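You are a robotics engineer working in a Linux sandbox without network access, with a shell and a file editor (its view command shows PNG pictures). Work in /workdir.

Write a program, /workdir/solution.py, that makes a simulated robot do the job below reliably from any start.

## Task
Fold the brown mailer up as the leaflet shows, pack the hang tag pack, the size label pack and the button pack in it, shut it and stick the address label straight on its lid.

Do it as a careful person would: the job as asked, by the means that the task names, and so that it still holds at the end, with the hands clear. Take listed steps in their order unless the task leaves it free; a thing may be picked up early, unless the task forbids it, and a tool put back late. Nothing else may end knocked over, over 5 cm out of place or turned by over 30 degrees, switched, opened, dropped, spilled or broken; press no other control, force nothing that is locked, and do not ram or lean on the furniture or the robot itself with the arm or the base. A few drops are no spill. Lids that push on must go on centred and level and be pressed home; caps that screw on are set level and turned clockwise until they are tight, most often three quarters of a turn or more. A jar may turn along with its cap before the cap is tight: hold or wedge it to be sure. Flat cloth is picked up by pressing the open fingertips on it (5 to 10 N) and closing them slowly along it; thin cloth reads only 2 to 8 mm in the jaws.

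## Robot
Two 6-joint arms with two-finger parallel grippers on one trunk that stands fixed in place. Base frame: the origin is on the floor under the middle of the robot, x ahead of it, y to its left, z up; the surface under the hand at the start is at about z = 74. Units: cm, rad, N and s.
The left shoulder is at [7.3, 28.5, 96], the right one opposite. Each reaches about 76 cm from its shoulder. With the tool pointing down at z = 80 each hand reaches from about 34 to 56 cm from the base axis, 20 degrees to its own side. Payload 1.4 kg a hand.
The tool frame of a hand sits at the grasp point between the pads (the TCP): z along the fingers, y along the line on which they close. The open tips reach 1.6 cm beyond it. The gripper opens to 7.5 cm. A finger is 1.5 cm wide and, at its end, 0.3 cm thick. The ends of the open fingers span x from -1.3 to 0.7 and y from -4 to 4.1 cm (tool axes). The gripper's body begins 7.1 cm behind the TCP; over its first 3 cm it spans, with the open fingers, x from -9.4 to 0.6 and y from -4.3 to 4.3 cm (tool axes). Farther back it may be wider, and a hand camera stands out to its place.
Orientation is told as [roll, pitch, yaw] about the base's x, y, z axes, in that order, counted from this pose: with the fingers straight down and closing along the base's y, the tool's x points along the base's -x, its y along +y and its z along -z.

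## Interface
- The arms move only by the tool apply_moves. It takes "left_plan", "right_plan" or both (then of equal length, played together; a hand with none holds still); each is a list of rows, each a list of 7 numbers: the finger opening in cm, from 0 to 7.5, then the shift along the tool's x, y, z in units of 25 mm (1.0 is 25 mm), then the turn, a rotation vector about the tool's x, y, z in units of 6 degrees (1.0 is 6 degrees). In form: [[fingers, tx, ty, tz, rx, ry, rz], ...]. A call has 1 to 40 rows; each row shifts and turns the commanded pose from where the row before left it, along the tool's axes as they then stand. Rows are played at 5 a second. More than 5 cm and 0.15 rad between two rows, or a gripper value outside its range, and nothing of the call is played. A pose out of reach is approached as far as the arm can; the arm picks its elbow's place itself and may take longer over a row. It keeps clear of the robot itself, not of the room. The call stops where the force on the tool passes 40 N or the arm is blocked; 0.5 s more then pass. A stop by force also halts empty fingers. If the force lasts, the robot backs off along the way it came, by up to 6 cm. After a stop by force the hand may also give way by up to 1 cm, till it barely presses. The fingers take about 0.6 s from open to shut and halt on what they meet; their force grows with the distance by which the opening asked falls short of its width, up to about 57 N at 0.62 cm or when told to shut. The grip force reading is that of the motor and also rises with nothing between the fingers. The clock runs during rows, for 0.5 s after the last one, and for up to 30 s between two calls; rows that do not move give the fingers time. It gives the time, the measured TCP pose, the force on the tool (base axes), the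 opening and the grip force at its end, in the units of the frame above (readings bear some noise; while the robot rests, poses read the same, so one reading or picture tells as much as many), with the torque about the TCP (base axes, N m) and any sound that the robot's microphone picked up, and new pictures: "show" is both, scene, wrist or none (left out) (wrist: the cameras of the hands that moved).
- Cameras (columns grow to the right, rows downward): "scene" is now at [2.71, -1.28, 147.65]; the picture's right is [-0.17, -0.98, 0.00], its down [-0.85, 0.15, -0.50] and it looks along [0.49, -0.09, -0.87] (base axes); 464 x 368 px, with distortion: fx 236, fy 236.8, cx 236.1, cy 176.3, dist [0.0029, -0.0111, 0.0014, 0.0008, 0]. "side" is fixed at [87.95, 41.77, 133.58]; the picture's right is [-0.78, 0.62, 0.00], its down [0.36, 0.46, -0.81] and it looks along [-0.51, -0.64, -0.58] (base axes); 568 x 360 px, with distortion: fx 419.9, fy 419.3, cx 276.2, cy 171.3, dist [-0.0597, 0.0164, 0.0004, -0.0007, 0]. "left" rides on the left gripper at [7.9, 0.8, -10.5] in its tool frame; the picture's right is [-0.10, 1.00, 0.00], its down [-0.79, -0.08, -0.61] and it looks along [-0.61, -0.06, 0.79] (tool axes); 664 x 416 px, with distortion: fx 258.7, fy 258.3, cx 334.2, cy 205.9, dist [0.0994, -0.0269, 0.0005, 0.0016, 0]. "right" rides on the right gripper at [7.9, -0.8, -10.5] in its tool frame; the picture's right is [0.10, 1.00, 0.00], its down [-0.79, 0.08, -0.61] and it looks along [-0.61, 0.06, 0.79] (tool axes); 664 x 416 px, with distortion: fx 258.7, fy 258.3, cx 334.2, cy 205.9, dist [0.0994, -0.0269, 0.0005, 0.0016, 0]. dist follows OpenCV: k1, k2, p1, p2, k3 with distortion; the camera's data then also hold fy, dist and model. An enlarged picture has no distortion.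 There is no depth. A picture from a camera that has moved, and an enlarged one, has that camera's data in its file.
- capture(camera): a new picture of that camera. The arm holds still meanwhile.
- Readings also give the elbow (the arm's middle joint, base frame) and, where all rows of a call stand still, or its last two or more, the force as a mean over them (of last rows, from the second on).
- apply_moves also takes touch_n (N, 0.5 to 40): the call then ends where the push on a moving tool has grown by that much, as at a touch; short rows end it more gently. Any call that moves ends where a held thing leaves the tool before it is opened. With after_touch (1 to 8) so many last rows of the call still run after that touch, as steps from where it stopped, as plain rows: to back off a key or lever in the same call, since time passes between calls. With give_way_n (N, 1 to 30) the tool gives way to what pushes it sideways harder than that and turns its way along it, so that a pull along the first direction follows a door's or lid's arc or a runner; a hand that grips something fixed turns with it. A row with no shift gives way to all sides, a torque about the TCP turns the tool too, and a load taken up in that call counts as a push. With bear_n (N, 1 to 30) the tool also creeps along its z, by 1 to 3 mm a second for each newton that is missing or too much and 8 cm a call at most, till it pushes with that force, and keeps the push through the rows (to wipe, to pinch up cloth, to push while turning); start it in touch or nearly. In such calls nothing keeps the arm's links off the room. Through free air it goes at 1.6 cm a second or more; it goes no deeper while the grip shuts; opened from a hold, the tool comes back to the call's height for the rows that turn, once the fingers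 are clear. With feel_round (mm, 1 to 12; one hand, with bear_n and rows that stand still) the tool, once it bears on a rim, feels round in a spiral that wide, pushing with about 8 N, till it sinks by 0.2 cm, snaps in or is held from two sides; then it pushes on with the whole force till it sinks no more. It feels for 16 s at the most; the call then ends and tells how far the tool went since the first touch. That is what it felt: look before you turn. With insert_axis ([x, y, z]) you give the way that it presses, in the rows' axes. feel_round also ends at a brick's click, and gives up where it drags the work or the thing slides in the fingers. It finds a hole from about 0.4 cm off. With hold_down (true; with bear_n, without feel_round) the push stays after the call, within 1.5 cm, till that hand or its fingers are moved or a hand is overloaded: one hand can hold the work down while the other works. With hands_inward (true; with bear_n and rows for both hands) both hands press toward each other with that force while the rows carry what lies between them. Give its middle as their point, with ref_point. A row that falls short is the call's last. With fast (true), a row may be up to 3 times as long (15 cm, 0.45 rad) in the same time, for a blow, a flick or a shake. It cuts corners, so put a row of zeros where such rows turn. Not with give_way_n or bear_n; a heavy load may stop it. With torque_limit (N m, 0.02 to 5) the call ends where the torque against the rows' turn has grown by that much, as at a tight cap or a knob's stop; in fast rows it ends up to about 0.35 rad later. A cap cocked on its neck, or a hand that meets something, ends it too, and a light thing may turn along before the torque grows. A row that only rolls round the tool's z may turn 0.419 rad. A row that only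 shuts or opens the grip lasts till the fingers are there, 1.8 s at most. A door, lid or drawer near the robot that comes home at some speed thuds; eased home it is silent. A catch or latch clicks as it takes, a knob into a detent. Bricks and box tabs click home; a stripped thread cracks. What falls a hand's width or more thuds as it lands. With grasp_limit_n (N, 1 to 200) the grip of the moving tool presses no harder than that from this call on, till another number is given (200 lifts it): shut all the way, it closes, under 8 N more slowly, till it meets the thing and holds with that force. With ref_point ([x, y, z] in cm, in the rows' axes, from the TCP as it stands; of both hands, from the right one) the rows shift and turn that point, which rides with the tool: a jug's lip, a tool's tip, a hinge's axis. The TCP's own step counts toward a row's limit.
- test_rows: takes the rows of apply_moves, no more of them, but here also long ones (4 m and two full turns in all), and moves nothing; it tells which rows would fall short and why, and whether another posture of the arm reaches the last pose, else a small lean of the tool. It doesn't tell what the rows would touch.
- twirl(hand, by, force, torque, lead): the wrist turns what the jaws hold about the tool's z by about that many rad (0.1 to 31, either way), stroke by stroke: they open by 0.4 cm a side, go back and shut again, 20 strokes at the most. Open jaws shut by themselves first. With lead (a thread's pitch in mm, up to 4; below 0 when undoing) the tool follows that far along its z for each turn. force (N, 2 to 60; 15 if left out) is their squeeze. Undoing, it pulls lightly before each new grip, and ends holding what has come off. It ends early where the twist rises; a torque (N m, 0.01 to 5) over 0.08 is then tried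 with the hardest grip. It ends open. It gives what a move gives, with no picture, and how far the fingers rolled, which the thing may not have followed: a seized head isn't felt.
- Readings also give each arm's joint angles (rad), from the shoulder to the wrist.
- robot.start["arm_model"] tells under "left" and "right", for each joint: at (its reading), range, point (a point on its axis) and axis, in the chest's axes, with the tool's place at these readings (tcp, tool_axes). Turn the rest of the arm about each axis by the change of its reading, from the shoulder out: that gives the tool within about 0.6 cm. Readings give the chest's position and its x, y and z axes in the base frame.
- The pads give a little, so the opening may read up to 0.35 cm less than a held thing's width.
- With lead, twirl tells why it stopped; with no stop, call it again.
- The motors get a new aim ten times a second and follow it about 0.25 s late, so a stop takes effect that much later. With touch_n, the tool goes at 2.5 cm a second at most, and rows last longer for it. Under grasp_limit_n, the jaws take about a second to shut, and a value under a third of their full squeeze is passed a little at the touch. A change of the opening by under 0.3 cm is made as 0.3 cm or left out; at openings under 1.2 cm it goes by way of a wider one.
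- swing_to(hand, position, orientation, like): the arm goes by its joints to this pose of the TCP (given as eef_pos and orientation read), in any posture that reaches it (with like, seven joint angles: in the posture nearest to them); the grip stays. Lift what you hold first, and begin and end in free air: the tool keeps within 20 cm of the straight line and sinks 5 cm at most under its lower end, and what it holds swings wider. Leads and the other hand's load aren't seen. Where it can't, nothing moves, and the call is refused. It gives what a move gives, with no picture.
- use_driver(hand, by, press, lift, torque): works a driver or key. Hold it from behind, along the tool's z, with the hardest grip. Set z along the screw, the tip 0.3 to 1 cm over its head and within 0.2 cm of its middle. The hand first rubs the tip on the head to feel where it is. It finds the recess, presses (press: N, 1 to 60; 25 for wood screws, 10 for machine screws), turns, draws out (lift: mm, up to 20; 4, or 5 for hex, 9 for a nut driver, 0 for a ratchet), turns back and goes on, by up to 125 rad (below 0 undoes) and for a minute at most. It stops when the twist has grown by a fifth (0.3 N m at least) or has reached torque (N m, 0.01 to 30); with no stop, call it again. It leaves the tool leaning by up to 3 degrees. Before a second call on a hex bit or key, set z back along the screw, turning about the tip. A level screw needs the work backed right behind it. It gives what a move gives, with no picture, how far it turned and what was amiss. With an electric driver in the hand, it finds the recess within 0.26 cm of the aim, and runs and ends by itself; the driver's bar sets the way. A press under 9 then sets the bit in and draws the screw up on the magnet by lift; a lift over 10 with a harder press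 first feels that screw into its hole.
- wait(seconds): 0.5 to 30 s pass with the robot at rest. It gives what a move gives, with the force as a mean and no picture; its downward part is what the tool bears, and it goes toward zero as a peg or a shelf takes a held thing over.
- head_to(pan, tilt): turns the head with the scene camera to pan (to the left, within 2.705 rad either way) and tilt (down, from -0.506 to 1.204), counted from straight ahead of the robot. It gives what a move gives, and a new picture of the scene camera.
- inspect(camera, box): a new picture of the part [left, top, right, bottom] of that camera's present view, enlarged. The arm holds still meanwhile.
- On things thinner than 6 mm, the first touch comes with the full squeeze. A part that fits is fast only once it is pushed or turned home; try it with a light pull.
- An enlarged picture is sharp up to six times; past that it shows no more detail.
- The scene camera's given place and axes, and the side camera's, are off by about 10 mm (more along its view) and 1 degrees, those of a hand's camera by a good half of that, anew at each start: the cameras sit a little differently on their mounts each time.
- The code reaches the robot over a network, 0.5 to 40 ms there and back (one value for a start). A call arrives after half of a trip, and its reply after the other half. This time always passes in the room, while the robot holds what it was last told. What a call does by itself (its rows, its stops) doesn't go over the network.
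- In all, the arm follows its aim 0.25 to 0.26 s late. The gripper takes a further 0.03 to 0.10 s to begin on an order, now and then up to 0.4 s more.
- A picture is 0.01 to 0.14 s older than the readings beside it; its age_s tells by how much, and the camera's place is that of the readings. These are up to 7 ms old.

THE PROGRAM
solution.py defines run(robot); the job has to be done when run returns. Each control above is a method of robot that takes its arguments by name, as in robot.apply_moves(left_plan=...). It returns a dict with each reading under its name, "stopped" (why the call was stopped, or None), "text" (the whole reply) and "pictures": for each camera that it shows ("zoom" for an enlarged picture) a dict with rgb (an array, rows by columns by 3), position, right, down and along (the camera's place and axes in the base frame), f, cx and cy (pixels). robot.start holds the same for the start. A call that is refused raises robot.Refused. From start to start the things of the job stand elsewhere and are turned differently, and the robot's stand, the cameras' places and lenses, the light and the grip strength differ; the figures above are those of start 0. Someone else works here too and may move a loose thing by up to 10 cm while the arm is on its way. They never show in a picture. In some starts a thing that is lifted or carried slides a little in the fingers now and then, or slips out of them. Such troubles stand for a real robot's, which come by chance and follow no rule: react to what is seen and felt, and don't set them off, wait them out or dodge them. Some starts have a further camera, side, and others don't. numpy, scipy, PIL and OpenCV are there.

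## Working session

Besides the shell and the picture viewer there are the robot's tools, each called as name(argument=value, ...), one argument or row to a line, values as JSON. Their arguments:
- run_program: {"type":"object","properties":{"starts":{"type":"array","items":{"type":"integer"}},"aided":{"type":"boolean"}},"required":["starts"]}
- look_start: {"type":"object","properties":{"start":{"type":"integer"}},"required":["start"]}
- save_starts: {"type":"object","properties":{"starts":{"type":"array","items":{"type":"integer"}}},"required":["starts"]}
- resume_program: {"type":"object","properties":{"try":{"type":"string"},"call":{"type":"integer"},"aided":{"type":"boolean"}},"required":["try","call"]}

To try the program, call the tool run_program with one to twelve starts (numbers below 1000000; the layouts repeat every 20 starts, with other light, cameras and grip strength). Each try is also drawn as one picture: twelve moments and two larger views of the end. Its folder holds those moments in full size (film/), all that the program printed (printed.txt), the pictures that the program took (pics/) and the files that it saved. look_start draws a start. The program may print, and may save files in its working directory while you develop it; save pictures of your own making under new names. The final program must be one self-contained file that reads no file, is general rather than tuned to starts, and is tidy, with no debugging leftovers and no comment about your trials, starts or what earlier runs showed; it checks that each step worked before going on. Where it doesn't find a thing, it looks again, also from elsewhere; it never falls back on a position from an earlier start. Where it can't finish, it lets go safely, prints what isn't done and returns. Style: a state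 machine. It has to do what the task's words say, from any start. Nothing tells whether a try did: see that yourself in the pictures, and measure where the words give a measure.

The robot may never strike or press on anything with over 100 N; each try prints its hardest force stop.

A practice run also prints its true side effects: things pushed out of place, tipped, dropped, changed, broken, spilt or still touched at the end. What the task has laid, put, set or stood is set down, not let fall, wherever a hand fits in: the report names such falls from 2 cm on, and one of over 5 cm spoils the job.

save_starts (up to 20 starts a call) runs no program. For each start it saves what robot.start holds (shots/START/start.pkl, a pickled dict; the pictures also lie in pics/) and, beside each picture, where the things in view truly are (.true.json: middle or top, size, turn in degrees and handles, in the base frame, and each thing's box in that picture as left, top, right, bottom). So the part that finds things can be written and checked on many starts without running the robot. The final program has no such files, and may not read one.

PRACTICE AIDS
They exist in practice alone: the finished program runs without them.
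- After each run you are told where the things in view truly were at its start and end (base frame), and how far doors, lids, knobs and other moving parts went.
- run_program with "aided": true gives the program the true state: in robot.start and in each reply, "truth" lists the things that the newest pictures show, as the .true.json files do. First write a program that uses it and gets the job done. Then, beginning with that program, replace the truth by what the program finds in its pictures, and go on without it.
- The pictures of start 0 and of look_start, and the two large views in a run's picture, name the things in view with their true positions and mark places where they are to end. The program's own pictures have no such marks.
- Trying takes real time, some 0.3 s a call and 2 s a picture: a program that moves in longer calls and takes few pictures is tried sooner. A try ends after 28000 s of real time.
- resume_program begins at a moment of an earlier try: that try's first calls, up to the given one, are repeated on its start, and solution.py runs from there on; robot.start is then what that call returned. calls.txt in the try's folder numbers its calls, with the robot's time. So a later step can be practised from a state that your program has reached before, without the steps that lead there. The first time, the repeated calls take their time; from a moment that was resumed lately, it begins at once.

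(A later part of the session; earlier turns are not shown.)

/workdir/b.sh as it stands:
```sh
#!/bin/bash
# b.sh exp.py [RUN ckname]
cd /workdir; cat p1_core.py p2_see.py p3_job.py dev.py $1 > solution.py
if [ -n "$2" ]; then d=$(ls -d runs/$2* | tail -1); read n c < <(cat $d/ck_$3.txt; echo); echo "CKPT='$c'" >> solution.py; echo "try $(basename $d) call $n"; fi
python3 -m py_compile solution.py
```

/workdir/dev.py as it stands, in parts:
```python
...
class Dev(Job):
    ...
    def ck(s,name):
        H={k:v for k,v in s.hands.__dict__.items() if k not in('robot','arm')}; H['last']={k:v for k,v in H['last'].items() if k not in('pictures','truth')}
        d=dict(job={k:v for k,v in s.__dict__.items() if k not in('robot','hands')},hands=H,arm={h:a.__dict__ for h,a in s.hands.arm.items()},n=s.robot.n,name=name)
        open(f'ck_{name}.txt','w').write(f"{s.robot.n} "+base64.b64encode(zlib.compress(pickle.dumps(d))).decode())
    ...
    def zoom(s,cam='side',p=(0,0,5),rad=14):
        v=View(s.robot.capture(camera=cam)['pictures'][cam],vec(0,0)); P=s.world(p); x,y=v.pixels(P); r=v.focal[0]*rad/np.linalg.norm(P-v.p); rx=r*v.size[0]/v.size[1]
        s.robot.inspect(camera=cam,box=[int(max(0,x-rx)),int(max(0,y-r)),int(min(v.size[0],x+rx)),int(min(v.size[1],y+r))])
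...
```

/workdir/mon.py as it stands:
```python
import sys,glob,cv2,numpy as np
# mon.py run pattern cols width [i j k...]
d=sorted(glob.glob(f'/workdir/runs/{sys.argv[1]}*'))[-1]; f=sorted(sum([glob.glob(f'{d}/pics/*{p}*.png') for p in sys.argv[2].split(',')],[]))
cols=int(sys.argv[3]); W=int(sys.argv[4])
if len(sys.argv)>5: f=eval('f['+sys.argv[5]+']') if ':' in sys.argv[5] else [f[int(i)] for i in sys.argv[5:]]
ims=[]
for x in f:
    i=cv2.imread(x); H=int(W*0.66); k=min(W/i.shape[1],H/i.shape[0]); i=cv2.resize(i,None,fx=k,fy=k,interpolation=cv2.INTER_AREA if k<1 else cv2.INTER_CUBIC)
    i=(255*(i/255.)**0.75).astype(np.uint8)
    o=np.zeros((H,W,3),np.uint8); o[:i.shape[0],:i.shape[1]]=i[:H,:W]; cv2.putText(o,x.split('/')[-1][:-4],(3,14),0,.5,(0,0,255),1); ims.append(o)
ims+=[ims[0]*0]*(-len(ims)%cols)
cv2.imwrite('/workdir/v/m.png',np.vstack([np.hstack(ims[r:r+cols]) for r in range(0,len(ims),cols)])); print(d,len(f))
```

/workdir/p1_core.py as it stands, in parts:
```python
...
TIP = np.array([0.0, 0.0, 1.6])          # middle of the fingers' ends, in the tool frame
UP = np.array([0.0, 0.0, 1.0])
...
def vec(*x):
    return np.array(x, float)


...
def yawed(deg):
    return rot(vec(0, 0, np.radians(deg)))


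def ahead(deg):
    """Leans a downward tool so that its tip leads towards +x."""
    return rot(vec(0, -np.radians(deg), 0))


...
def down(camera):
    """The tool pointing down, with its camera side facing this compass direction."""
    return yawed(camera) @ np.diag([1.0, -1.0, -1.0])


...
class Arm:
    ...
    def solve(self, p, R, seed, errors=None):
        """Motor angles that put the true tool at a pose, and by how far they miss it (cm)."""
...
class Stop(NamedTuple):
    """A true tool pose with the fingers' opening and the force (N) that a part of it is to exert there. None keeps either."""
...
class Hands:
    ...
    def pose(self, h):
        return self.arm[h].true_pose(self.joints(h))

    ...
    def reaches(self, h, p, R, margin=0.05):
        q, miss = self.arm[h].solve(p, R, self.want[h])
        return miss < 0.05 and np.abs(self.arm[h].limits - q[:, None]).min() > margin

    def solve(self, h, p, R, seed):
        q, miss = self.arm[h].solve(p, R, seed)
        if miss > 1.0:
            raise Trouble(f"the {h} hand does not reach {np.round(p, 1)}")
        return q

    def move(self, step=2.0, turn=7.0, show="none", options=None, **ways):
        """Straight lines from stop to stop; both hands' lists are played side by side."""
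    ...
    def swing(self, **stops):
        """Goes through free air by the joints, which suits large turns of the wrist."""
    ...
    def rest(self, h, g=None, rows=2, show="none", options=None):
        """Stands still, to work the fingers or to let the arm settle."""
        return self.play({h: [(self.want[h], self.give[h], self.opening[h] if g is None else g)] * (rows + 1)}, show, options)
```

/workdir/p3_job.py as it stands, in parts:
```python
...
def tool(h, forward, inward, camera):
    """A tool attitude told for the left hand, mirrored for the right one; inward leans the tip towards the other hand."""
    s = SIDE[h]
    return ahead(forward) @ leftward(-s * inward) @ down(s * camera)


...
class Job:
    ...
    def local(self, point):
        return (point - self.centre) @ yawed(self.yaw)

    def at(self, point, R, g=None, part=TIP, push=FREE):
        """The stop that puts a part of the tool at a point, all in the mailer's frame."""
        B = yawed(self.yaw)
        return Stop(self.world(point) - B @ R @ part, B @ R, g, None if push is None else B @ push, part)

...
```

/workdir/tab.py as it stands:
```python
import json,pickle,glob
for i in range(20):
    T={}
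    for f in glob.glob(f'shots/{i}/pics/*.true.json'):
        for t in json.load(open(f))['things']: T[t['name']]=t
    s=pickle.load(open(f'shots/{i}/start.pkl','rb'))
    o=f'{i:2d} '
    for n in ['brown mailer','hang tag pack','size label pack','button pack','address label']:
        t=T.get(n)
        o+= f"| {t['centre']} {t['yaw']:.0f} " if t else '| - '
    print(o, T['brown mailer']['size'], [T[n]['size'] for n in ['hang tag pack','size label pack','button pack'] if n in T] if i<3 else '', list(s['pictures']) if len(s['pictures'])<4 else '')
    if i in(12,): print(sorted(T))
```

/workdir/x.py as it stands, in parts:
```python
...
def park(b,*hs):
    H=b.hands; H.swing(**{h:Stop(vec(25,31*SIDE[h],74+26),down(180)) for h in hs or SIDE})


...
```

```bash
cd /workdir && sed -n 205,304p xl.py; python3 tab.py | head -30
```

```text
        return b.at(p2-off*n,att(beta),g,vec(.3,-S*g/2,1.6),f)
    look=lambda tag:(b.st(tag,h),b.tr('',['side',h])) if dbg else 0
    s=two(O0,0,i0,2.4,off=2.8,load=0); H.swing(**{h:s._replace(p=s.p+yawed(b.yaw)@vec(-3,S*3,7))}); H.move(**{h:[s._replace(p=s.p+yawed(b.yaw)@vec(-2,S*2.5,1)),s,two(O0,0,i0,2.4,load=0)]}); look('at')
    H.move(**{h:[two(*x) for x in((55,3,i0+3,2.4),(70,6,i0+10,2.5),(85,8,60,2.6),(88,10,74,2.7),(89,12,88,2.8))]}); look('100')
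    H.move(**{h:[two(*x,gap=.1) for x in((89,12,105,2.9),(89,12,122,3),(89,20,132,3.2))]}); look('152')
    s=lambda z,g,n=0:b.at((u0,S*(9.1-g/2),z),att(0),g,TIP,vec(0,0,-n))._replace(part=P if n else TIP)
    H.move(**{h:[s(3.5,2),s(3,1.6),s(2.6,1.3),s(2,1.3,8)]}); look('deep'); b.ck('deep'+h[0])
    latch(b,h,u0,lam)
def latch(b,h,u0=2.5,lam=43,dbg=True):
    H=b.hands; S=SIDE[h]; P=vec(.65,0,-6.2); R=ahead(lam)@down(180); H.clicks=0
    look=lambda tag:(b.st(tag,h),b.tr('',['side',h])) if dbg else 0
    s=lambda z,g,n=0:b.at((u0,S*8.5,z),R,g,TIP,vec(0,0,-n))._replace(part=P if n else TIP)
    H.move(**{h:[s(1.7,1.3,12)]*2}); look('12'); H.rest(h,0,4,options=dict(grasp_limit_n=4)); look('shut'); print(H.last[h+'_grasp_force'])
    for n in(18,24,29,33,36):
        H.move(**{h:[s(1.7,0,n)]*2}); look(str(n))
        if H.clicks>=2 and n>30: break
    H.move(**{h:s(1.7,1.3,3)},options=dict(grasp_limit_n=200)); H.move(**{h:s(2.5,1.3)}); H.move(**{h:b.at((u0,S*8.5,2.5),R,3)}); look('open'); H.move(**{h:b.at((u0-7,S*8.5,10),R,3)})
def hold_wall(b,h,n=10,lam=35):
    H=b.hands; S=SIDE[h]; f=lambda z,g,n=0:b.at((1-(z-3)*.7,S*8.5,z),ahead(lam)@down(180),g,TIP,-n*UP)
    H.swing(**{h:f(10,3.5)}); H.move(**{h:f(3,3.5)}); H.rest(h,0,2); H.move(**{h:f(3,0,n)}); b.st('wall',h)
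def let_go(b,h,g=3,back=9):
    H=b.hands; p,R=H.pose(h); H.move(**{h:Stop(p,R)}); H.rest(h,g,2); H.move(**{h:Stop(p-back*R[:,2],R)})
def pack(b,centre,yaw,level,width):
    H=b.hands; h='right'; c=vec(*centre[:2],74.)+b.gauge[0]; best=None; G=vec(0,0,.9)
    for al in range(0,50,5):
        for cam in(yaw,yaw+180):
            R=yawed(cam-180)@ahead(al)@down(180); z=.35+.7*cos_sin(al)[0]+.65*cos_sin(al)[1]
            if best is None and all(H.reaches(h,c+(0,0,z+k)-R@G,R,.12) for k in(0,9)): best=al,R,z
    al,R,z=best; print('pack lean',al); s=lambda k,g:Stop(c+(0,0,z+k)-R@G,R,g)
    H.swing(right=s(9,width+2)); H.move(right=[s(2.5,width+2),s(0,width+2)]); H.rest(h,0,3,options=dict(grasp_limit_n=15)); print('w',H.width(h)); H.move(right=s(9,0))
    t=lambda k,g,u=.6,v=0,f=9:b.at((u,v,z+.3+k),ahead(f)@leftward(al)@down(270),g,G); k=1.7*level+.35
    p=H.goal(h)[0]; q=b.local(p)
    if q[1]>-24 and q[0]>3: H.move(right=Stop(b.world((q[0]-2,-26,q[2])),R))
    H.swing(right=t(9,0,-1,-22,15)); H.move(right=[t(9,0,-.5,0,15),t(k+1.5,0),t(k-.2,0)]); H.rest(h,0,1); b.st('down',h,part=G); H.rest(h,width+.7,2,options=dict(grasp_limit_n=200)); H.move(right=[t(k+2,None),t(9,None,-.5,0,15),t(10,None,-1,-22,15)])
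def wing_grip(b,h,t=45,a=7.4,w=3.9):
    S=SIDE[h]; ct,st=cos_sin(t); z=vec(-ct,-S*st,0); x=vec(-st,S*ct,0); R=np.c_[x,np.cross(z,x),z]
    def f(phi,g=None,back=0,lam=None,push=FREE,turn=0):
        Q,c=panel_frames({**b.folds,h+' wing':phi,'lid':b.folds['lid'] if lam is None else lam})[h+' wing']; return b.at(Q@(vec(11.97+a,S*(7.66+w),.15)-back*z)+c,Q@rot(vec(S*np.radians(turn),0,0))@R,g,push=push)
    return f
def wings(b,top=120,dbg=True):
    H=b.hands; G={h:wing_grip(b,h,48) for h in SIDE}; r=.6*(top-16); A=list(np.arange(12,top,12))+[top,top]
    both=lambda f:{h:f(G[h]) for h in SIDE}
    H.swing(**both(lambda f:f(0,4,5,turn=12))); H.move(**both(lambda f:f(0,4))); H.move(**both(lambda f:[f(0,0)]*4)); b.st('shut'); b.tr()
    H.move(left=[G['left'](min(x,30)) for x in A],right=[G['right'](x) for x in A]); b.st('top'); b.tr()
    H.move(right=[G['right'](x) for x in np.linspace(top,50,6)]); H.move(left=[G['left'](x) for x in A[2:]]); b.st('top'); b.tr()
    H.move(left=[G['left'](x) for x in np.linspace(top,r,5)],right=[G['right'](x) for x in np.linspace(50,r,5)])
    H.move(**both(lambda f:[f(r,2.5)]*2)); H.move(**both(lambda f:f(r,2.5,6))); b.tr('rest',['scene','side','left','right'],True)
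def wipe(b,a=7,inw=55,w=4.2,dbg=True):
    H=b.hands; Q,c=panel_frames({**b.folds,'back':88})['lid']; r=min(b.folds['left wing'],b.folds['right wing']); look=lambda t:(b.st(t),b.tr('',['scene','side','left','right'] if dbg else ['scene']))
    def f(h,phi,slack,load=1,out=0,up=0,w=w):
        S=SIDE[h]; cp,sp=cos_sin(phi); n=w*sp-.15*cp; g=max(0,min(7.5,n+.15+slack)) if slack>-1 else 0; F=.22*np.clip(phi-r,0,.4*phi+9.6)/w
        return b.at(Q@vec(11.97+a+up,S*(7.66+w*cp+.15*sp+out),n+.15-max(g,.6)/2)+c,ahead(5+2*up)@leftward(-S*inw)@down(S*90),g,vec(-.55,0,1.6),vec(0,-S*load*F*sp,0))
    both=lambda *K:{h:[f(h,*k) for k in K] for h in SIDE}
    H.swing(**{h:f(h,r,2.5,0,5,4) for h in SIDE}); H.move(**both((r,2.5,0,2.5),(r,2.5,0))); look('at')
    H.move(**both((75,2.3),(90,2),(105,1.8),(118,1.5),(130,1.1),(140,.7))); look('wiped')
    H.move(**both((150,.3,.7),(160,0,.3),(170,-2,0)),options=dict(grasp_limit_n=15)); H.move(**both(*[(172,-2,0)]*6)); look('shut')
    H.move(**both((164,.3,0),(152,.6,.3),(138,.9,.3),(125,1.2,0,0,0,5),(115,1.2,0,1,0,6.6)),options=dict(grasp_limit_n=200)); look('open'); H.move(**both((90,1.2,0,3,0,6.2),(90,1.2,0,6,3,6.2))); b.tr('rest',['scene','side','left','right'],True)
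def ridge(b,h,n=16):
    H=b.hands; S=SIDE[h]; R=tool(h,8,55,180); P=vec(0,np.sign(R[2,1])*.65,1.6); f=lambda z,o=0,n=0:b.at((-1,S*(8.25+o),6.65+z),R,1.3,P,n*vec(0,-S*.12,-1))
    H.swing(**{h:f(4,4)}); H.move(**{h:[f(.5,2),f(.4,-.2),f(0,-.2,3),f(0,0,n)]}); b.st('ridge',h,part=P)
def on_tuck(b,r,v=0):
    l0=b.folds['lid']; t0=b.folds['tuck']; R=lambda al:ahead(al)@down(270); s=np.sign(R(0)[0,1]); A=lambda g:vec(0,s*g/2,1.6)
    def f(lam,th,al,g,load=1,off=0,up=0):
        Q,c=panel_frames({**b.folds,'lid':lam,'tuck':th})['tuck']; ct,st=cos_sin(th); Fn=.33*np.clip(th-t0,0,.4*th+9.6)/r; Ml=.34*np.clip(lam-l0,-.4*abs(lam)-9.6,.4*abs(lam)+9.6)
        Ft=(Ml-Fn*(r+11*ct))/max(11*st,5)
        return b.at(Q@vec(22.95+r+up,v,-off)+c,R(al),g,A(g),load*(Fn*Q[:,2]+Ft*Q[:,0]))
    return f,A
def pretuck(b,h='right'):
    H=b.hands; look=lambda t:(b.st(t,h,part=A(H.width(h))),b.tr('',['scene','side'])); l0=b.folds['lid']; f,A=on_tuck(b,3.9)
    top=85
    while not H.reaches(h,*f(-15,top,top-15,0,0)[:2],.06): top-=3
    H.swing(**{h:f(l0,0,35,4,0,2,4)}); H.move(**{h:[f(l0,0,30,4,0,1.8),f(l0,8,28,2.5,0,.6),f(l0,16,26,1.2,0,.2),f(l0,25,25,0,0,-.15)]}); H.rest(h,0,2)
    H.move(**{h:[f(l,t,l+t,0,0,-.15) for l,t in((-5,36),(-9,47),(-13,58),(-15,top),(-15,top))]}); look('top %d'%top)
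    H.move(**{h:[f(l,t,l+t,0,0,-.15) for l,t in((-9,55),(-3,45),(0,36))]}); H.move(**{h:[f(0,36,36,4,0,1.85)]*2}); H.move(**{h:f(0,36,36,4,0,1.85,3)}); b.tr('rest',['scene','side',h],True)
def tuck(b,h='right',r=3.7,g=5.4,kl=.65,v=1.5):
    H=b.hands; R=lambda al:ahead(al)@down(270); s=np.sign(R(0)[0,1]); A=vec(0,s*g/2,1.6); Bp=vec(0,-s*g/2,1.6); l0,t0=b.folds['lid'],b.folds['tuck']; H.clicks=0
    look=lambda t,part=Bp:(b.st(t,h,part=part),b.tr('',['scene','side','right']))
    Ml=lambda lam:kl*np.clip(lam-l0,0,.4*lam+9.6); lid=lambda lam:panel_frames({**b.folds,'back':90,'lid':lam})['lid']
    def f(lam,th,clear=0,al=None,load=1,off=0,up=0):
        Q,c=panel_frames({**b.folds,'back':90,'lid':lam,'tuck':th})['tuck']; ct,st=cos_sin(th); Fn=.33*np.clip(th-t0,0,.4*th+9.6)/r; rest=Ml(lam)-Fn*(r+11*ct)
        L,e=lid(lam); B=Q@vec(22.95+r+up,v,-off)+c; x,_,z=L.T@(B-e); a=x-np.sqrt(g*g-(z+clear)**2); d=L@vec(a,v,-clear)+e-B
        if al is None: al=np.degrees(np.arctan2(d[2],d[0]))
        f.a=a-11.97; return b.at(B,R(al),g,Bp,load*(Fn*Q[:,2]+(rest/max(11*st,5)*Q[:,0] if clear else rest/f.a*L[:,2])))
    H.move(**{h:[f(l0,t0,1,30,0,2,2.5),f(l0,t0,1,28,0,1.5),f(l0,t0,1,24,0,.2)]}); look('at')
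    H.move(**{h:[f(max(l,l0),max(t,t0+d),1,a) for l,t,d,a in((14,45,8,20),(28,55,14,16),(36,65,18,14))]}); look('65')
    H.move(**{h:[f(*x) for x in((40,80,1.2),(42,92,1),(43,102,.7))]}); look('102'); b.ck('T')
    H.move(**{h:[f(*x) for x in((45,107),(45,107))]}); look('107')
    H.move(**{h:[f(*x) for x in((52,112),(58,112))]}); look('58')
    H.move(**{h:[f(*x) for x in((64,111),(69,109),(69,109))]}); look('69'); a=f.a; print('a',a)
    def on_lid(lam,n=1,off=0,al=-4):
        L,e=lid(lam); return b.at(L@vec(11.97+a,v,-off)+e,R(al),g,A,n*Ml(lam)/a*L[:,2])
    H.move(**{h:[on_lid(71,al=20),on_lid(73,al=8),on_lid(75)]}); look('75',A)
    for lam,n in((82,1.5),(89,1.8),(92,2.7)): H.move(**{h:[on_lid(lam,n)]*2}); look(str(lam),A)
    H.move(**{h:[on_lid(90,0),on_lid(88,0,3),on_lid(88,0,8)]}); b.tr('off',['scene','side','left','right'],True); b.ck('U')
def press(b,h='right',a=9):
    H=b.hands; l0=b.folds['lid']
    def f(lam,n=0,off=0):
        Q,c=panel_frames({**b.folds,'lid':lam})['lid']; return b.at(Q@vec(11.97+a,0,-off)+c,ahead(5)@down(270),0,TIP,n*Q[:,2])
    H.move(**{h:[f(l0,0,3),f(l0)]}); H.move(**{h:[f(x,3) for x in np.linspace(l0,92,5)]+[f(92,6)]*2}); b.st('down',h); b.tr('',['scene','side','left','right'])
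    H.move(**{h:[f(90),f(90,0,5)]}); b.tr('free',['scene','side','left','right'],True)
 0 | [36.6, -10.0, 74.1] -100 | [48.3, -44.8, 74.8] -17 | [51.9, -33.3, 74.8] 96 | [41.6, -34.4, 74.8] -129 | [55.2, 16.0, 81.5] -66  [17.6, 11.3, 0.3] [[9.0, 4.5, 1.7], [8.0, 4.5, 1.7], [7.0, 4.2, 1.7]] 
 1 | [36.6, 4.3, 74.1] -87 | [54.5, -18.2, 74.8] 172 | [40.6, -36.2, 74.8] -42 | [58.3, -32.1, 74.8] 170 | [49.5, 27.3, 81.5] -107  [17.6, 11.3, 0.3] [[9.0, 4.5, 1.7], [8.0, 4.5, 1.7], [7.0, 4.2, 1.7]] 
 2 | [25.5, -2.3, 74.1] -96 | [39.0, -32.9, 74.8] 47 | [52.4, -30.7, 74.8] -74 | [24.0, -33.9, 74.8] -62 | [46.4, 27.2, 81.5] -109  [17.6, 11.3, 0.3] [[9.0, 4.5, 1.7], [8.0, 4.5, 1.7], [7.0, 4.2, 1.7]] 
 3 | [34.1, -11.2, 74.1] -82 | [38.6, -40.7, 74.8] 157 | [51.0, -29.2, 74.8] -43 | [22.4, -32.6, 74.8] -121 | [43.8, 24.6, 81.5] -97  [17.6, 11.3, 0.3]  
 4 | [38.0, -3.7, 74.1] -127 | [46.7, -35.3, 74.8] -75 | [64.9, -29.2, 74.8] 131 | [36.4, -32.3, 74.8] -118 | [52.1, 21.1, 81.5] -96  [17.6, 11.3, 0.3]  
 5 | [33.2, 3.2, 74.1] -105 | [57.9, -18.5, 74.8] -118 | [41.3, -28.3, 74.8] 16 | [28.8, -24.4, 74.8] 23 | [46.8, 27.4, 81.5] -67  [17.6, 11.3, 0.3]  
 6 | [42.5, 4.9, 74.1] -91 | [53.8, -18.3, 74.8] -93 | [64.3, -17.3, 74.8] 109 | [42.9, -37.3, 74.8] -13 | [51.5, 26.0, 81.5] -100  [17.6, 11.3, 0.3]  
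 7 | [44.1, 2.3, 74.1] -88 | [51.4, -30.1, 74.8] -30 | [59.5, -17.1, 74.8] -83 | [31.9, -20.0, 74.8] 162 | [60.1, 31.6, 81.5] -116  [17.6, 11.3, 0.3]  
 8 | [39.3, 2.0, 74.1] -83 | [46.1, -33.8, 74.8] -62 | [57.6, -24.2, 74.8] -120 | [67.1, -19.1, 74.8] 32 | [51.5, 24.6, 81.5] -96  [17.6, 11.3, 0.3]  
 9 | [39.2, 0.7, 74.1] -84 | [48.7, -31.8, 74.8] 155 | [55.3, -17.5, 74.8] -117 | [30.2, -20.9, 74.8] -93 | [50.1, 25.4, 81.5] -56  [17.6, 11.3, 0.3]  
10 | [38.8, 2.1, 74.1] -89 | [52.0, -21.9, 74.8] 55 | [52.2, -33.2, 74.8] 134 | [34.8, -28.5, 74.8] -106 | [56.8, 24.7, 81.5] -63  [17.6, 11.3, 0.3]  
11 | [51.0, -2.3, 74.1] 30 | [46.2, -30.6, 74.8] -24 | [64.8, -24.6, 74.8] -66 | [31.5, -25.2, 74.8] 102 | [58.3, 26.5, 81.5] -90  [17.6, 11.3, 0.3]  
12 | [43.3, 2.2, 74.1] -95 | [50.1, -26.4, 74.8] -69 | [59.8, -18.9, 74.8] 42 | [30.1, -30.5, 74.8] -67 | [50.5, 25.9, 81.5] -54  [17.6, 11.3, 0.3]  
['address label', 'brown mailer', 'brown mailer front wall', 'brown mailer inside', 'brown mailer left inner wall', 'brown mailer right back ear', 'brown mailer right front ear', 'brown mailer right inner wall', 'brown mailer right outer wall', 'brown mailer right wall top', 'button pack', 'hang tag pack', 'label feeder', 'shirt tray', 'size label pack', 'yellow t-shirt']
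13 | [26.7, 4.0, 74.1] -95 | [29.6, -31.1, 74.8] 45 | [52.3, -17.0, 74.8] 117 | [38.4, -19.0, 74.8] 73 | [50.3, 24.2, 81.5] -60  [17.6, 11.3, 0.3]  
14 | [41.5, -3.3, 74.1] -79 | [57.6, -28.7, 74.8] -165 | [74.4, -24.7, 74.8] 171 | [37.8, -33.5, 74.8] 111 | [54.2, 25.5, 81.5] -53  [17.6, 11.3, 0.3]  
15 | [31.3, -1.1, 74.1] -94 | [40.5, -29.0, 74.8] -95 | [49.7, -23.5, 74.8] 9 | [56.5, -35.0, 74.8] 73 | [52.9, 27.6, 81.5] -66  [17.6, 11.3, 0.3]  
16 | [38.9, 0.1, 74.1] -74 | [60.8, -13.8, 74.8] -13 | [53.7, -36.6, 74.8] -85 | [36.2, -25.5, 74.8] -64 | [54.8, 28.9, 81.5] -74  [17.6, 11.3, 0.3]  
17 | [25.3, 1.1, 74.1] -89 | [59.2, -18.5, 74.8] -172 | [46.0, -37.0, 74.8] 10 | [42.9, -21.6, 74.8] 34 | [49.9, 25.8, 81.5] -75  [17.6, 11.3, 0.3]  
18 | [33.7, 3.9, 74.1] -97 | [46.3, -34.6, 74.8] 18 | [53.3, -19.7, 74.8] -31 | [35.5, -38.2, 74.8] -109 | [50.9, 26.5, 81.5] -91  [17.6, 11.3, 0.3]  
19 | [34.7, -0.9, 74.1] -70 | [54.9, -34.7, 74.8] 83 | [45.6, -31.8, 74.8] 4 | [55.1, -15.5, 74.8] 143 | [49.0, 27.0, 81.5] -93  [17.6, 11.3, 0.3]  
```

View /workdir/v/a.png

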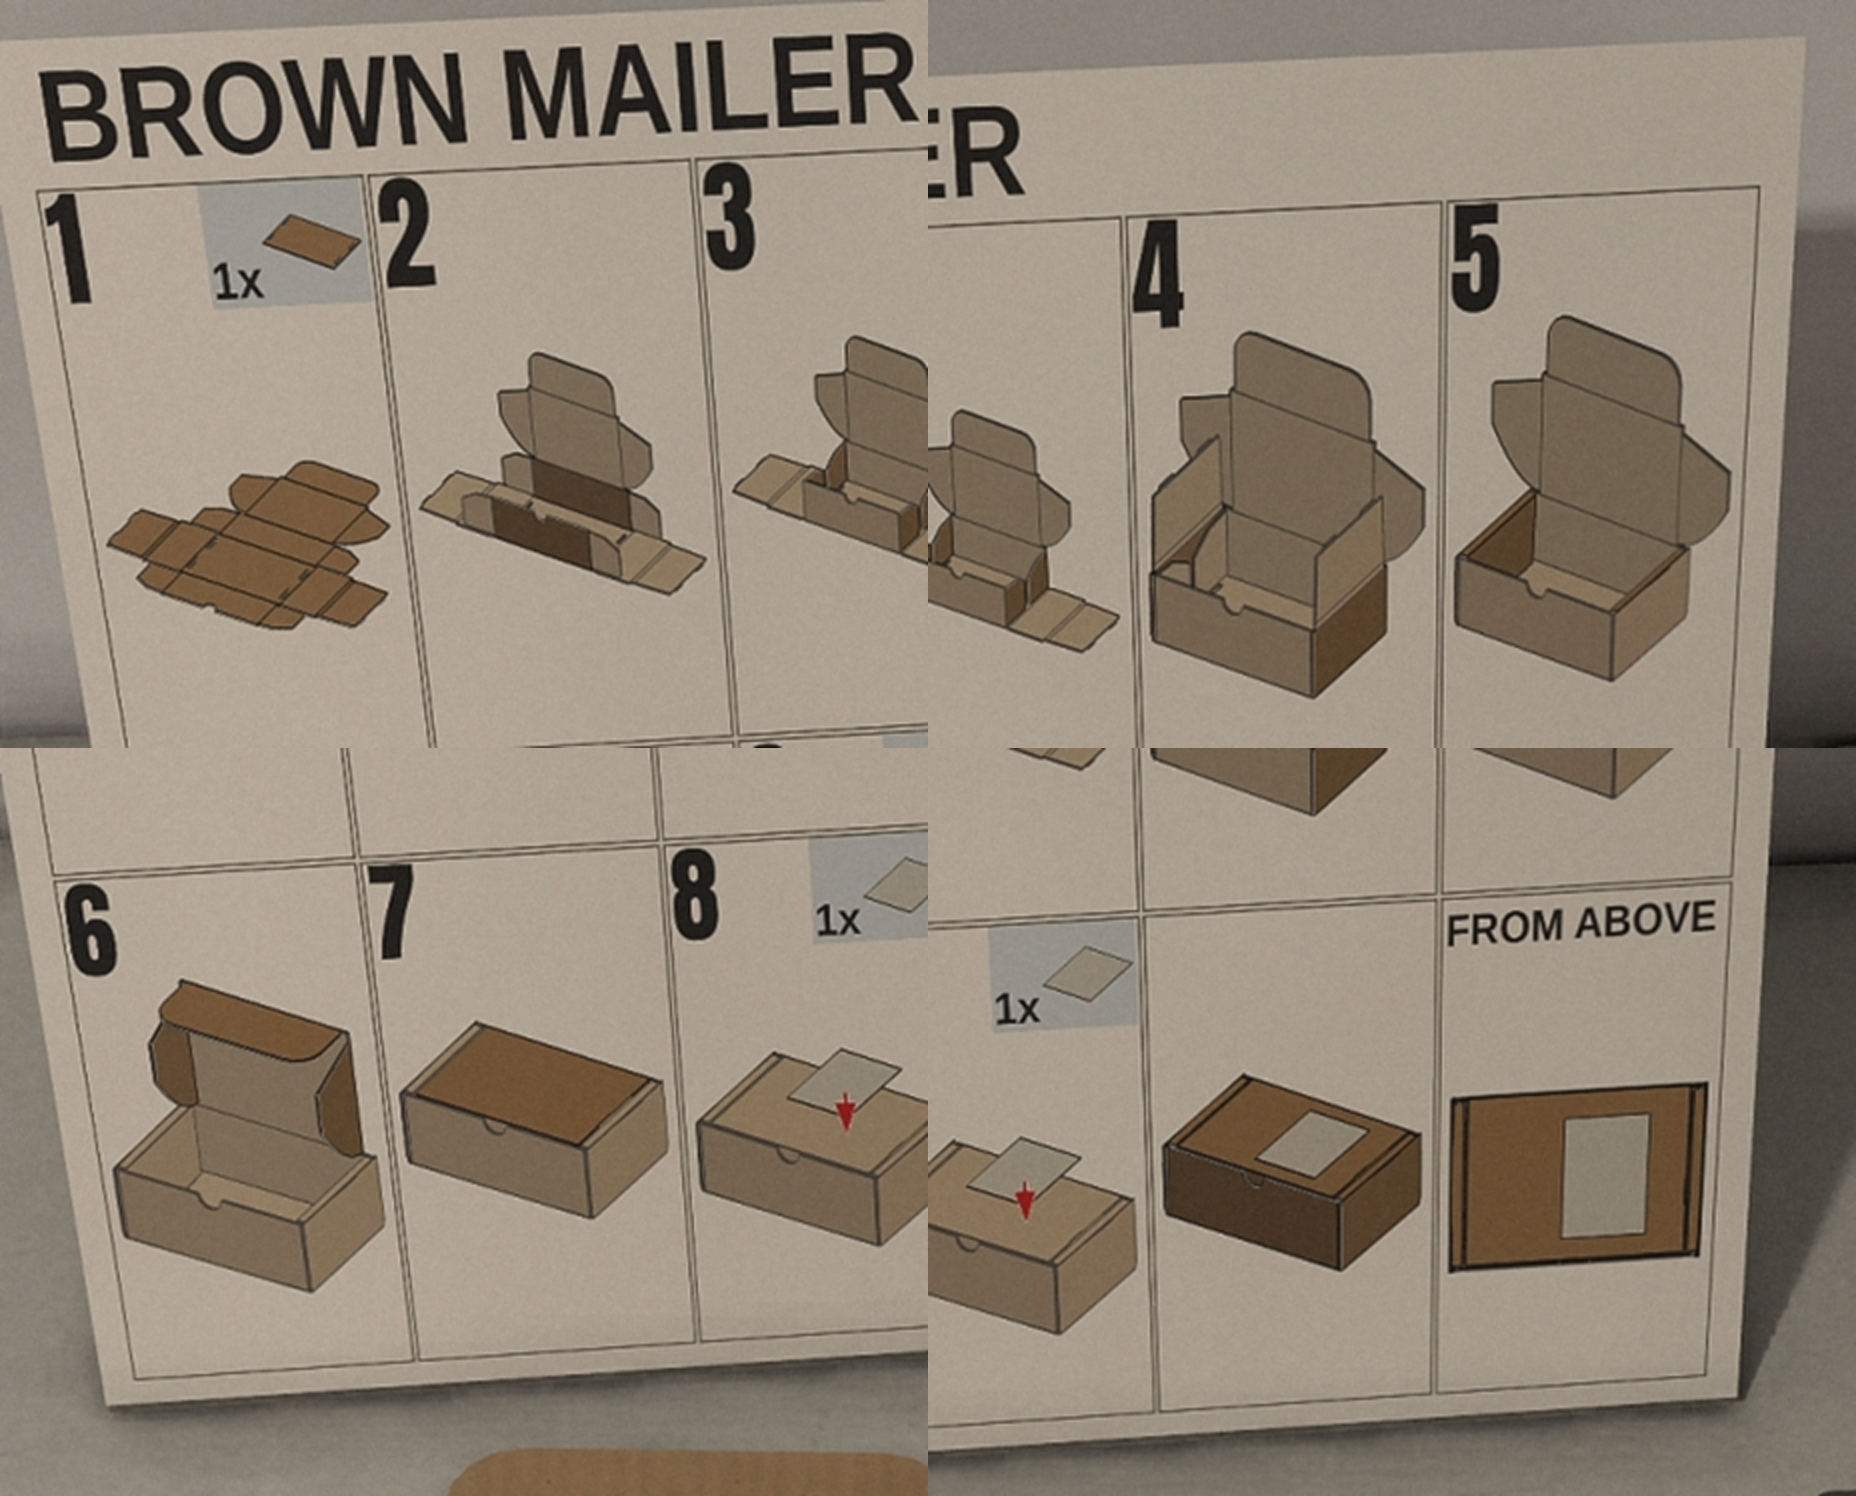

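```bash
cd /workdir && cat > x1.py <<'E'
def lab(b,tag,cams=('scene','side','left')):
    for c in cams:
        t=[x for x in b.robot.capture(camera=c)['truth'] if x['name'] in('address label',)]
        if t: print('  L',tag,{k:v for k,v in t[0].items() if k!='name'}); return
def run(robot):
    b=Dev(robot); H=b.hands; h='left'
    L=vec(50.1,25.4,81.5)+b.gauge[0]; az=34+b.gauge[1]; d=yawed(az)@vec(1,0,0); T=L-2.8*d; print(b.gauge)
    R=yawed(az)@ahead(60)@down(90); s=lambda a,z,g:Stop(T+a*d+z*UP-R@TIP,R,g)
    z=lambda:(b.zoom('side',b.local(H.pose(h)[0]+3*d),8),b.robot.capture(camera=h))
    print([H.reaches(h,*s(a,zz,0)[:2]) for a,zz in((-5,3),(0,0),(0,6))])
    for dip in(25,30,40,50):
        st=b.at((-2.8,-2.1,6.9),ahead(90-dip)@down(90)); print(dip,H.reaches(h,*st[:2]),H.arm[h].solve(st.p,st.R,H.want[h]))
    H.swing(left=s(-6,4,2.6)); H.move(left=[s(-3.5,0,2.6),s(0,0,2.6)]); z(); b.st('in',h)
    H.rest(h,0,3); z(); b.st('shut',h); lab(b,'shut'); b.ck('Lp')
    for a,zz in((0,1.5),(0.3,3),(0.3,4.5),(-1,7)):
        H.move(left=s(a,zz,0),step=1); z(); b.st('up',h); lab(b,'up')
    b.ck('Lu')
E
cat xl.py x1.py > x.py; ./b.sh x.py 087 S
```

```text
try 087_start9 call 805
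```

resume_program(
  try="087_start9",
  call=805,
  aided=true,
)

```text
start 9: the program ran to its end; ended at 936 s after 31 calls; force stops 0; side effects: address is still touched; picture: runs/089_start9/film.png
truly, at the start (base frame, cm): brown mailer middle [39.2, 0.7, 74.1], turned -84.0 degrees; hang tag pack middle [48.7, -31.8, 74.8], turned 155.0 degrees; brown mailer inside top [39.6, 0.7, 74.3], turned -84.0 degrees; size label pack middle [55.3, -17.5, 74.8], turned -117.0 degrees; button pack middle [30.2, -20.9, 74.8], turned -93.0 degrees; address label middle [50.1, 25.4, 81.5], turned -56.0 degrees; brown mailer left front ear middle [29.4, 10.7, 74.1], turned to -0.0 degrees (shut 90.0, open 0.0); brown mailer left outer wall middle [37.9, 12.6, 74.1], turned to -0.0 degrees (shut 90.0, open 0.0); brown mailer left wall top middle [37.5, 16.1, 74.1], turned to 0.0 degrees (shut 90.0, open 0.0); brown mailer right inner wall middle [41.2, -18.1, 74.1], turned to 0.0 degrees (shut 90.0, open 0.0); brown mailer front wall middle [30.4, -0.2, 74.1], turned to 0.0 degrees (shut 90.0, open 0.0); brown mailer left inner wall middle [37.1, 19.5, 74.1], turned to 0.0 degrees (shut 90.0, open 0.0); brown mailer right front ear middle [31.7, -11.2, 74.1], turned to -0.0 degrees (shut 90.0, open 0.0); brown mailer right wall top middle [40.8, -14.7, 74.1], turned to 0.0 degrees (shut 90.0, open 0.0); brown mailer right outer wall middle [40.4, -11.2, 74.1], turned to -0.0 degrees (shut 90.0, open 0.0); brown mailer left back ear middle [46.6, 12.5, 74.1], turned to 0.0 degrees (shut 90.0, open 0.0)
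truly, at the end (base frame, cm): address label middle [48.9, 24.8, 86.7], turned -56.0 degrees; label feeder middle [53.7, 27.8, 77.7], turned -56.0 degrees; brown mailer left wall top middle [40.7, 3.7, 80.5], turned to 78.9 degrees (shut 90.0, open 0.0); brown mailer left outer wall middle [40.7, 4.0, 77.3], turned to 89.7 degrees (shut 90.0, open 0.0); brown mailer left inner wall middle [40.8, 3.3, 77.5], turned to 100.3 degrees (shut 90.0, open 0.0); brown mailer lid middle [41.7, -4.8, 80.2], turned to 91.5 degrees (shut 90.0, open 0.0); brown mailer tuck flap middle [36.3, -5.4, 77.2], turned to 88.1 degrees (shut 90.0, open 0.0); brown mailer front wall middle [36.0, -5.4, 77.3], turned to 89.3 degrees (shut 90.0, open 0.0); shirt tray middle [47.0, 51.5, 76.0], turned -90.0 degrees; brown mailer right wall top middle [42.6, -13.2, 80.5], turned to 85.7 degrees (shut 90.0, open 0.0); yellow t-shirt middle [36.0, 52.3, 76.6], its own corners (two of the hem, then the upper outer ends) [[41.6, 56.8, 76.0], [41.3, 53.6, 74.5], [35.7, 55.1, 74.5], [41.4, 41.9, 74.5]], the middle of its top edge [32.6, 50.7, 74.8], 23% lying open; red t-shirt middle [58.5, 52.2, 76.7], its own corners (two of the hem, then the upper outer ends) [[67.4, 54.2, 74.6], [60.4, 60.1, 75.9], [53.0, 61.0, 75.5], [62.0, 42.1, 74.5]], the middle of its top edge [47.8, 55.5, 75.8], 24% lying open; brown mailer right outer wall middle [42.7, -13.6, 77.3], turned to 89.6 degrees (shut 90.0, open 0.0); brown mailer right inner wall middle [42.6, -12.9, 77.4], turned to 93.7 degrees (shut 90.0, open 0.0); brown mailer right lid wing middle [42.7, -12.4, 77.9], turned to 91.4 degrees (shut 90.0, open 0.0); mailer leaflet middle [81.5, -3.3, 87.3], turned -86.0 degrees
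truly, parts that move: brown mailer left front ear turns from 90 (shut) to 0 (open) degrees: -0 at the start, -0 to -0 on the way, -0 at the end; brown mailer left outer wall turns from 90 (shut) to 0 (open) degrees: -0 at the start, -0 to 89.7 on the way, 89.7 at the end; brown mailer left wall top turns from 90 (shut) to 0 (open) degrees: 0 at the start, 0 to 78.9 on the way, 78.9 at the end; brown mailer right inner wall turns from 90 (shut) to 0 (open) degrees: 0 at the start, 0 to 93.7 on the way, 93.7 at the end; brown mailer front wall turns from 90 (shut) to 0 (open) degrees: 0 at the start, 0 to 89.3 on the way, 89.3 at the end; brown mailer left inner wall turns from 90 (shut) to 0 (open) degrees: 0 at the start, 0 to 100.3 on the way, 100.3 at the end; brown mailer right front ear turns from 90 (shut) to 0 (open) degrees: -0 at the start, -0 to -0 on the way, -0 at the end; brown mailer right wall top turns from 90 (shut) to 0 (open) degrees: 0 at the start, 0 to 85.7 on the way, 85.7 at the end
(array([0.96, 1.5 , 0.  ]), np.float64(0.7957768790373052))
[np.True_, np.True_, np.True_]
25 True (array([ 1.24,  0.93,  1.57,  0.1 ,  2.64, -0.47]), 0.0)
30 True (array([ 1.23,  0.91,  1.54,  0.21,  2.56, -0.44]), 0.0)
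40 True (array([ 1.19,  0.88,  1.46,  0.38,  2.38, -0.4 ]), 0.0)
50 True (array([ 1.14,  0.87,  1.37,  0.53,  2.21, -0.4 ]), 0.0)
in l tip [ 9.44 27.61  7.57] e [-0.   -0.07  0.07] er 0 f [ 0.7  0.2 -0.3] read [-1.  1.  0.] g 2.59
shut l tip [ 9.63 27.66  8.33] e [ 0.19 -0.02  0.83] er 2 f [ 1.1  0.2 -2.9] read [ 0. -1.  3.] g 0.03
  L shut {'centre': [50.2, 25.5, 82.2], 'size': [6.0, 8.0, 0.0], 'yaw': -56.0, 'tilt': 0, 'foot_top_z': [81.5, 82.8]}
up l tip [ 9.44 27.74  9.09] e [0.   0.06 0.09] er 1 f [ 0.1 -0.2 -0.9] read [-1.  1.  1.] g 0.03
  L up {'centre': [50.0, 25.6, 82.5], 'size': [6.0, 8.0, 0.0], 'yaw': -56.0, 'tilt': 12, 'foot_top_z': [81.5, 83.5]}
up l tip [ 9.49 27.86 10.25] e [-0.22  0.04 -0.24] er 0 f [ 0.6  0.  -0.2] read [ 0.  1. -1.] g 0.03
  L up {'centre': [50.0, 25.5, 83.1], 'size': [6.0, 8.0, 0.0], 'yaw': -57.0, 'tilt': 23, 'foot_top_z': [81.5, 84.7]}
up l tip [ 9.57 27.92 11.77] e [-0.14  0.1  -0.23] er 0 f [-0.  -0.3  0.1] read [ 1. -1. -2.] g 0.03
  L up {'centre': [49.8, 25.4, 84.0], 'size': [6.0, 8.0, 0.0], 'yaw': -56.0, 'tilt': 34, 'foot_top_z': [81.8, 86.3]}
up l tip [ 8.55 27.34 14.23] e [-0.01  0.13 -0.27] er 0 f [-1.3 -0.6  0.6] read [ 2. -1. -2.] g 0.03
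  L up {'centre': [48.9, 24.8, 86.7], 'size': [6.0, 8.0, 0.0], 'yaw': -56.0, 'tilt': 35, 'foot_top_z': [84.4, 88.9]}
```

```bash
cd /workdir && python3 mon.py 089 zoom,left 4 480 -12:
```

```text
/workdir/runs/089_start9 12
```

View /workdir/v/m.png

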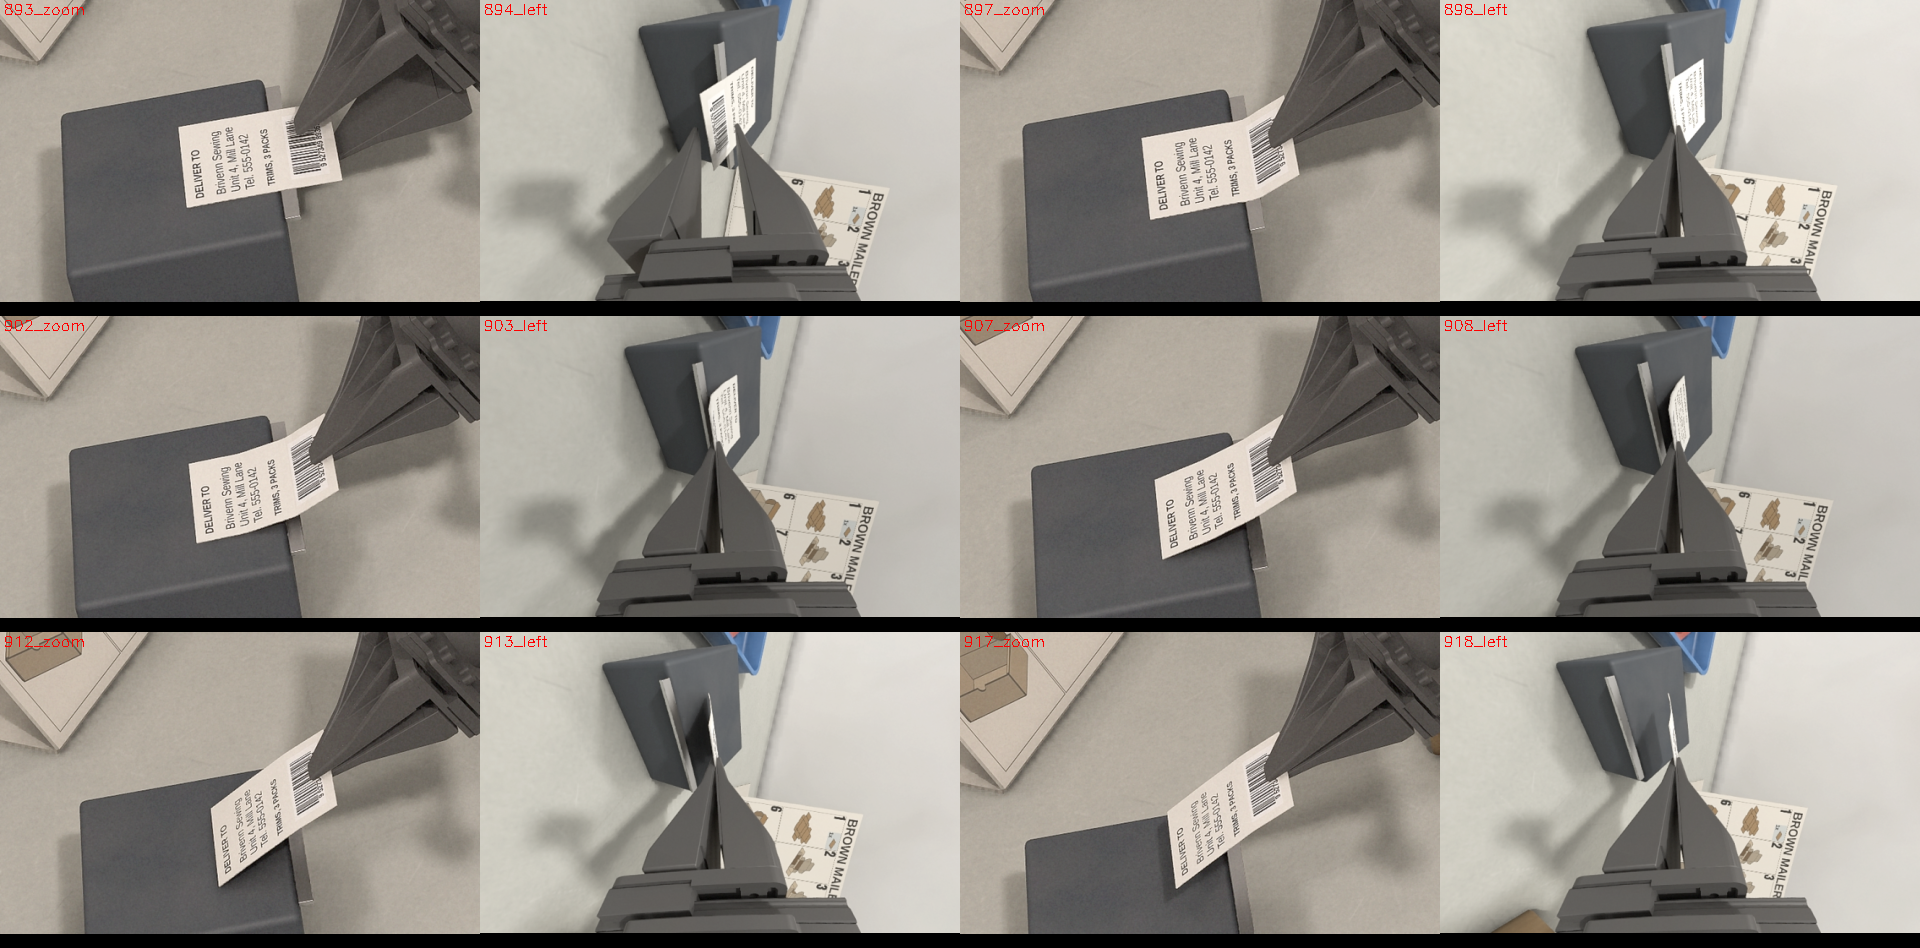

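```bash
cd /workdir && cat >> xl.py <<'E'
def lab(b,tag,cams=('scene','side','left')):
    for c in cams:
        t=[x for x in b.robot.capture(camera=c)['truth'] if x['name'] in('address label',)]
        if t: t=t[0]; print('  L',tag,b.local(vec(*t['centre'])+b.gauge[0]),'yaw %.0f'%(t['yaw']+90+b.gauge[1]-b.yaw),'tilt',t['tilt'],t['foot_top_z']); return
E
cat > x1.py <<'E'
def run(robot):
    b=Dev(robot); H=b.hands; h='left'; R=ahead(60)@down(90); top=6.4
    s=lambda u,z,g=0:b.at((u,-2.1,top+z),R,g)
    z=lambda t:(b.zoom('side',(0,-2,6.5),8),b.robot.capture(camera=h),b.st(t,h),lab(b,t))
    H.swing(left=s(-1.6,7)); z('over')
    H.move(left=s(-1.6,4.2),step=1); z('near')
    H.move(left=[s(-1.65,3.6),s(-2.15,2.6)],step=1); z('touch')
    H.move(left=[s(-2.5,1.6),s(-2.65,.8)],step=1); z('laid'); b.ck('Ll')
    Rr=tool('right',5,35,90); p=lambda u,v,zz,n=0:b.at((u,v,top+zz),Rr,0,C,-n*UP)
    H.swing(right=p(1.5,-5,5)); H.move(right=[p(1.5,-2.1,1),p(1.5,-2.1,0),p(1.5,-2.1,0,6)]); b.st('press','right',part=C); z('pressed')
    H.move(left=[s(-2.5,1.1,1.3)]*3); z('open')
    H.move(left=[s(-3.5,1.2,1.3),s(-5,1.4,1.3),s(-7,2,1.3)],step=1); z('out')
    H.move(right=[p(1.5,-2.1,0),p(1.5,-2.1,2)]); z('free')
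    park(b); z('end')
E
cat xl.py x1.py > x.py; ./b.sh x.py 089 Lu
```

```text
try 089_start9 call 836
```

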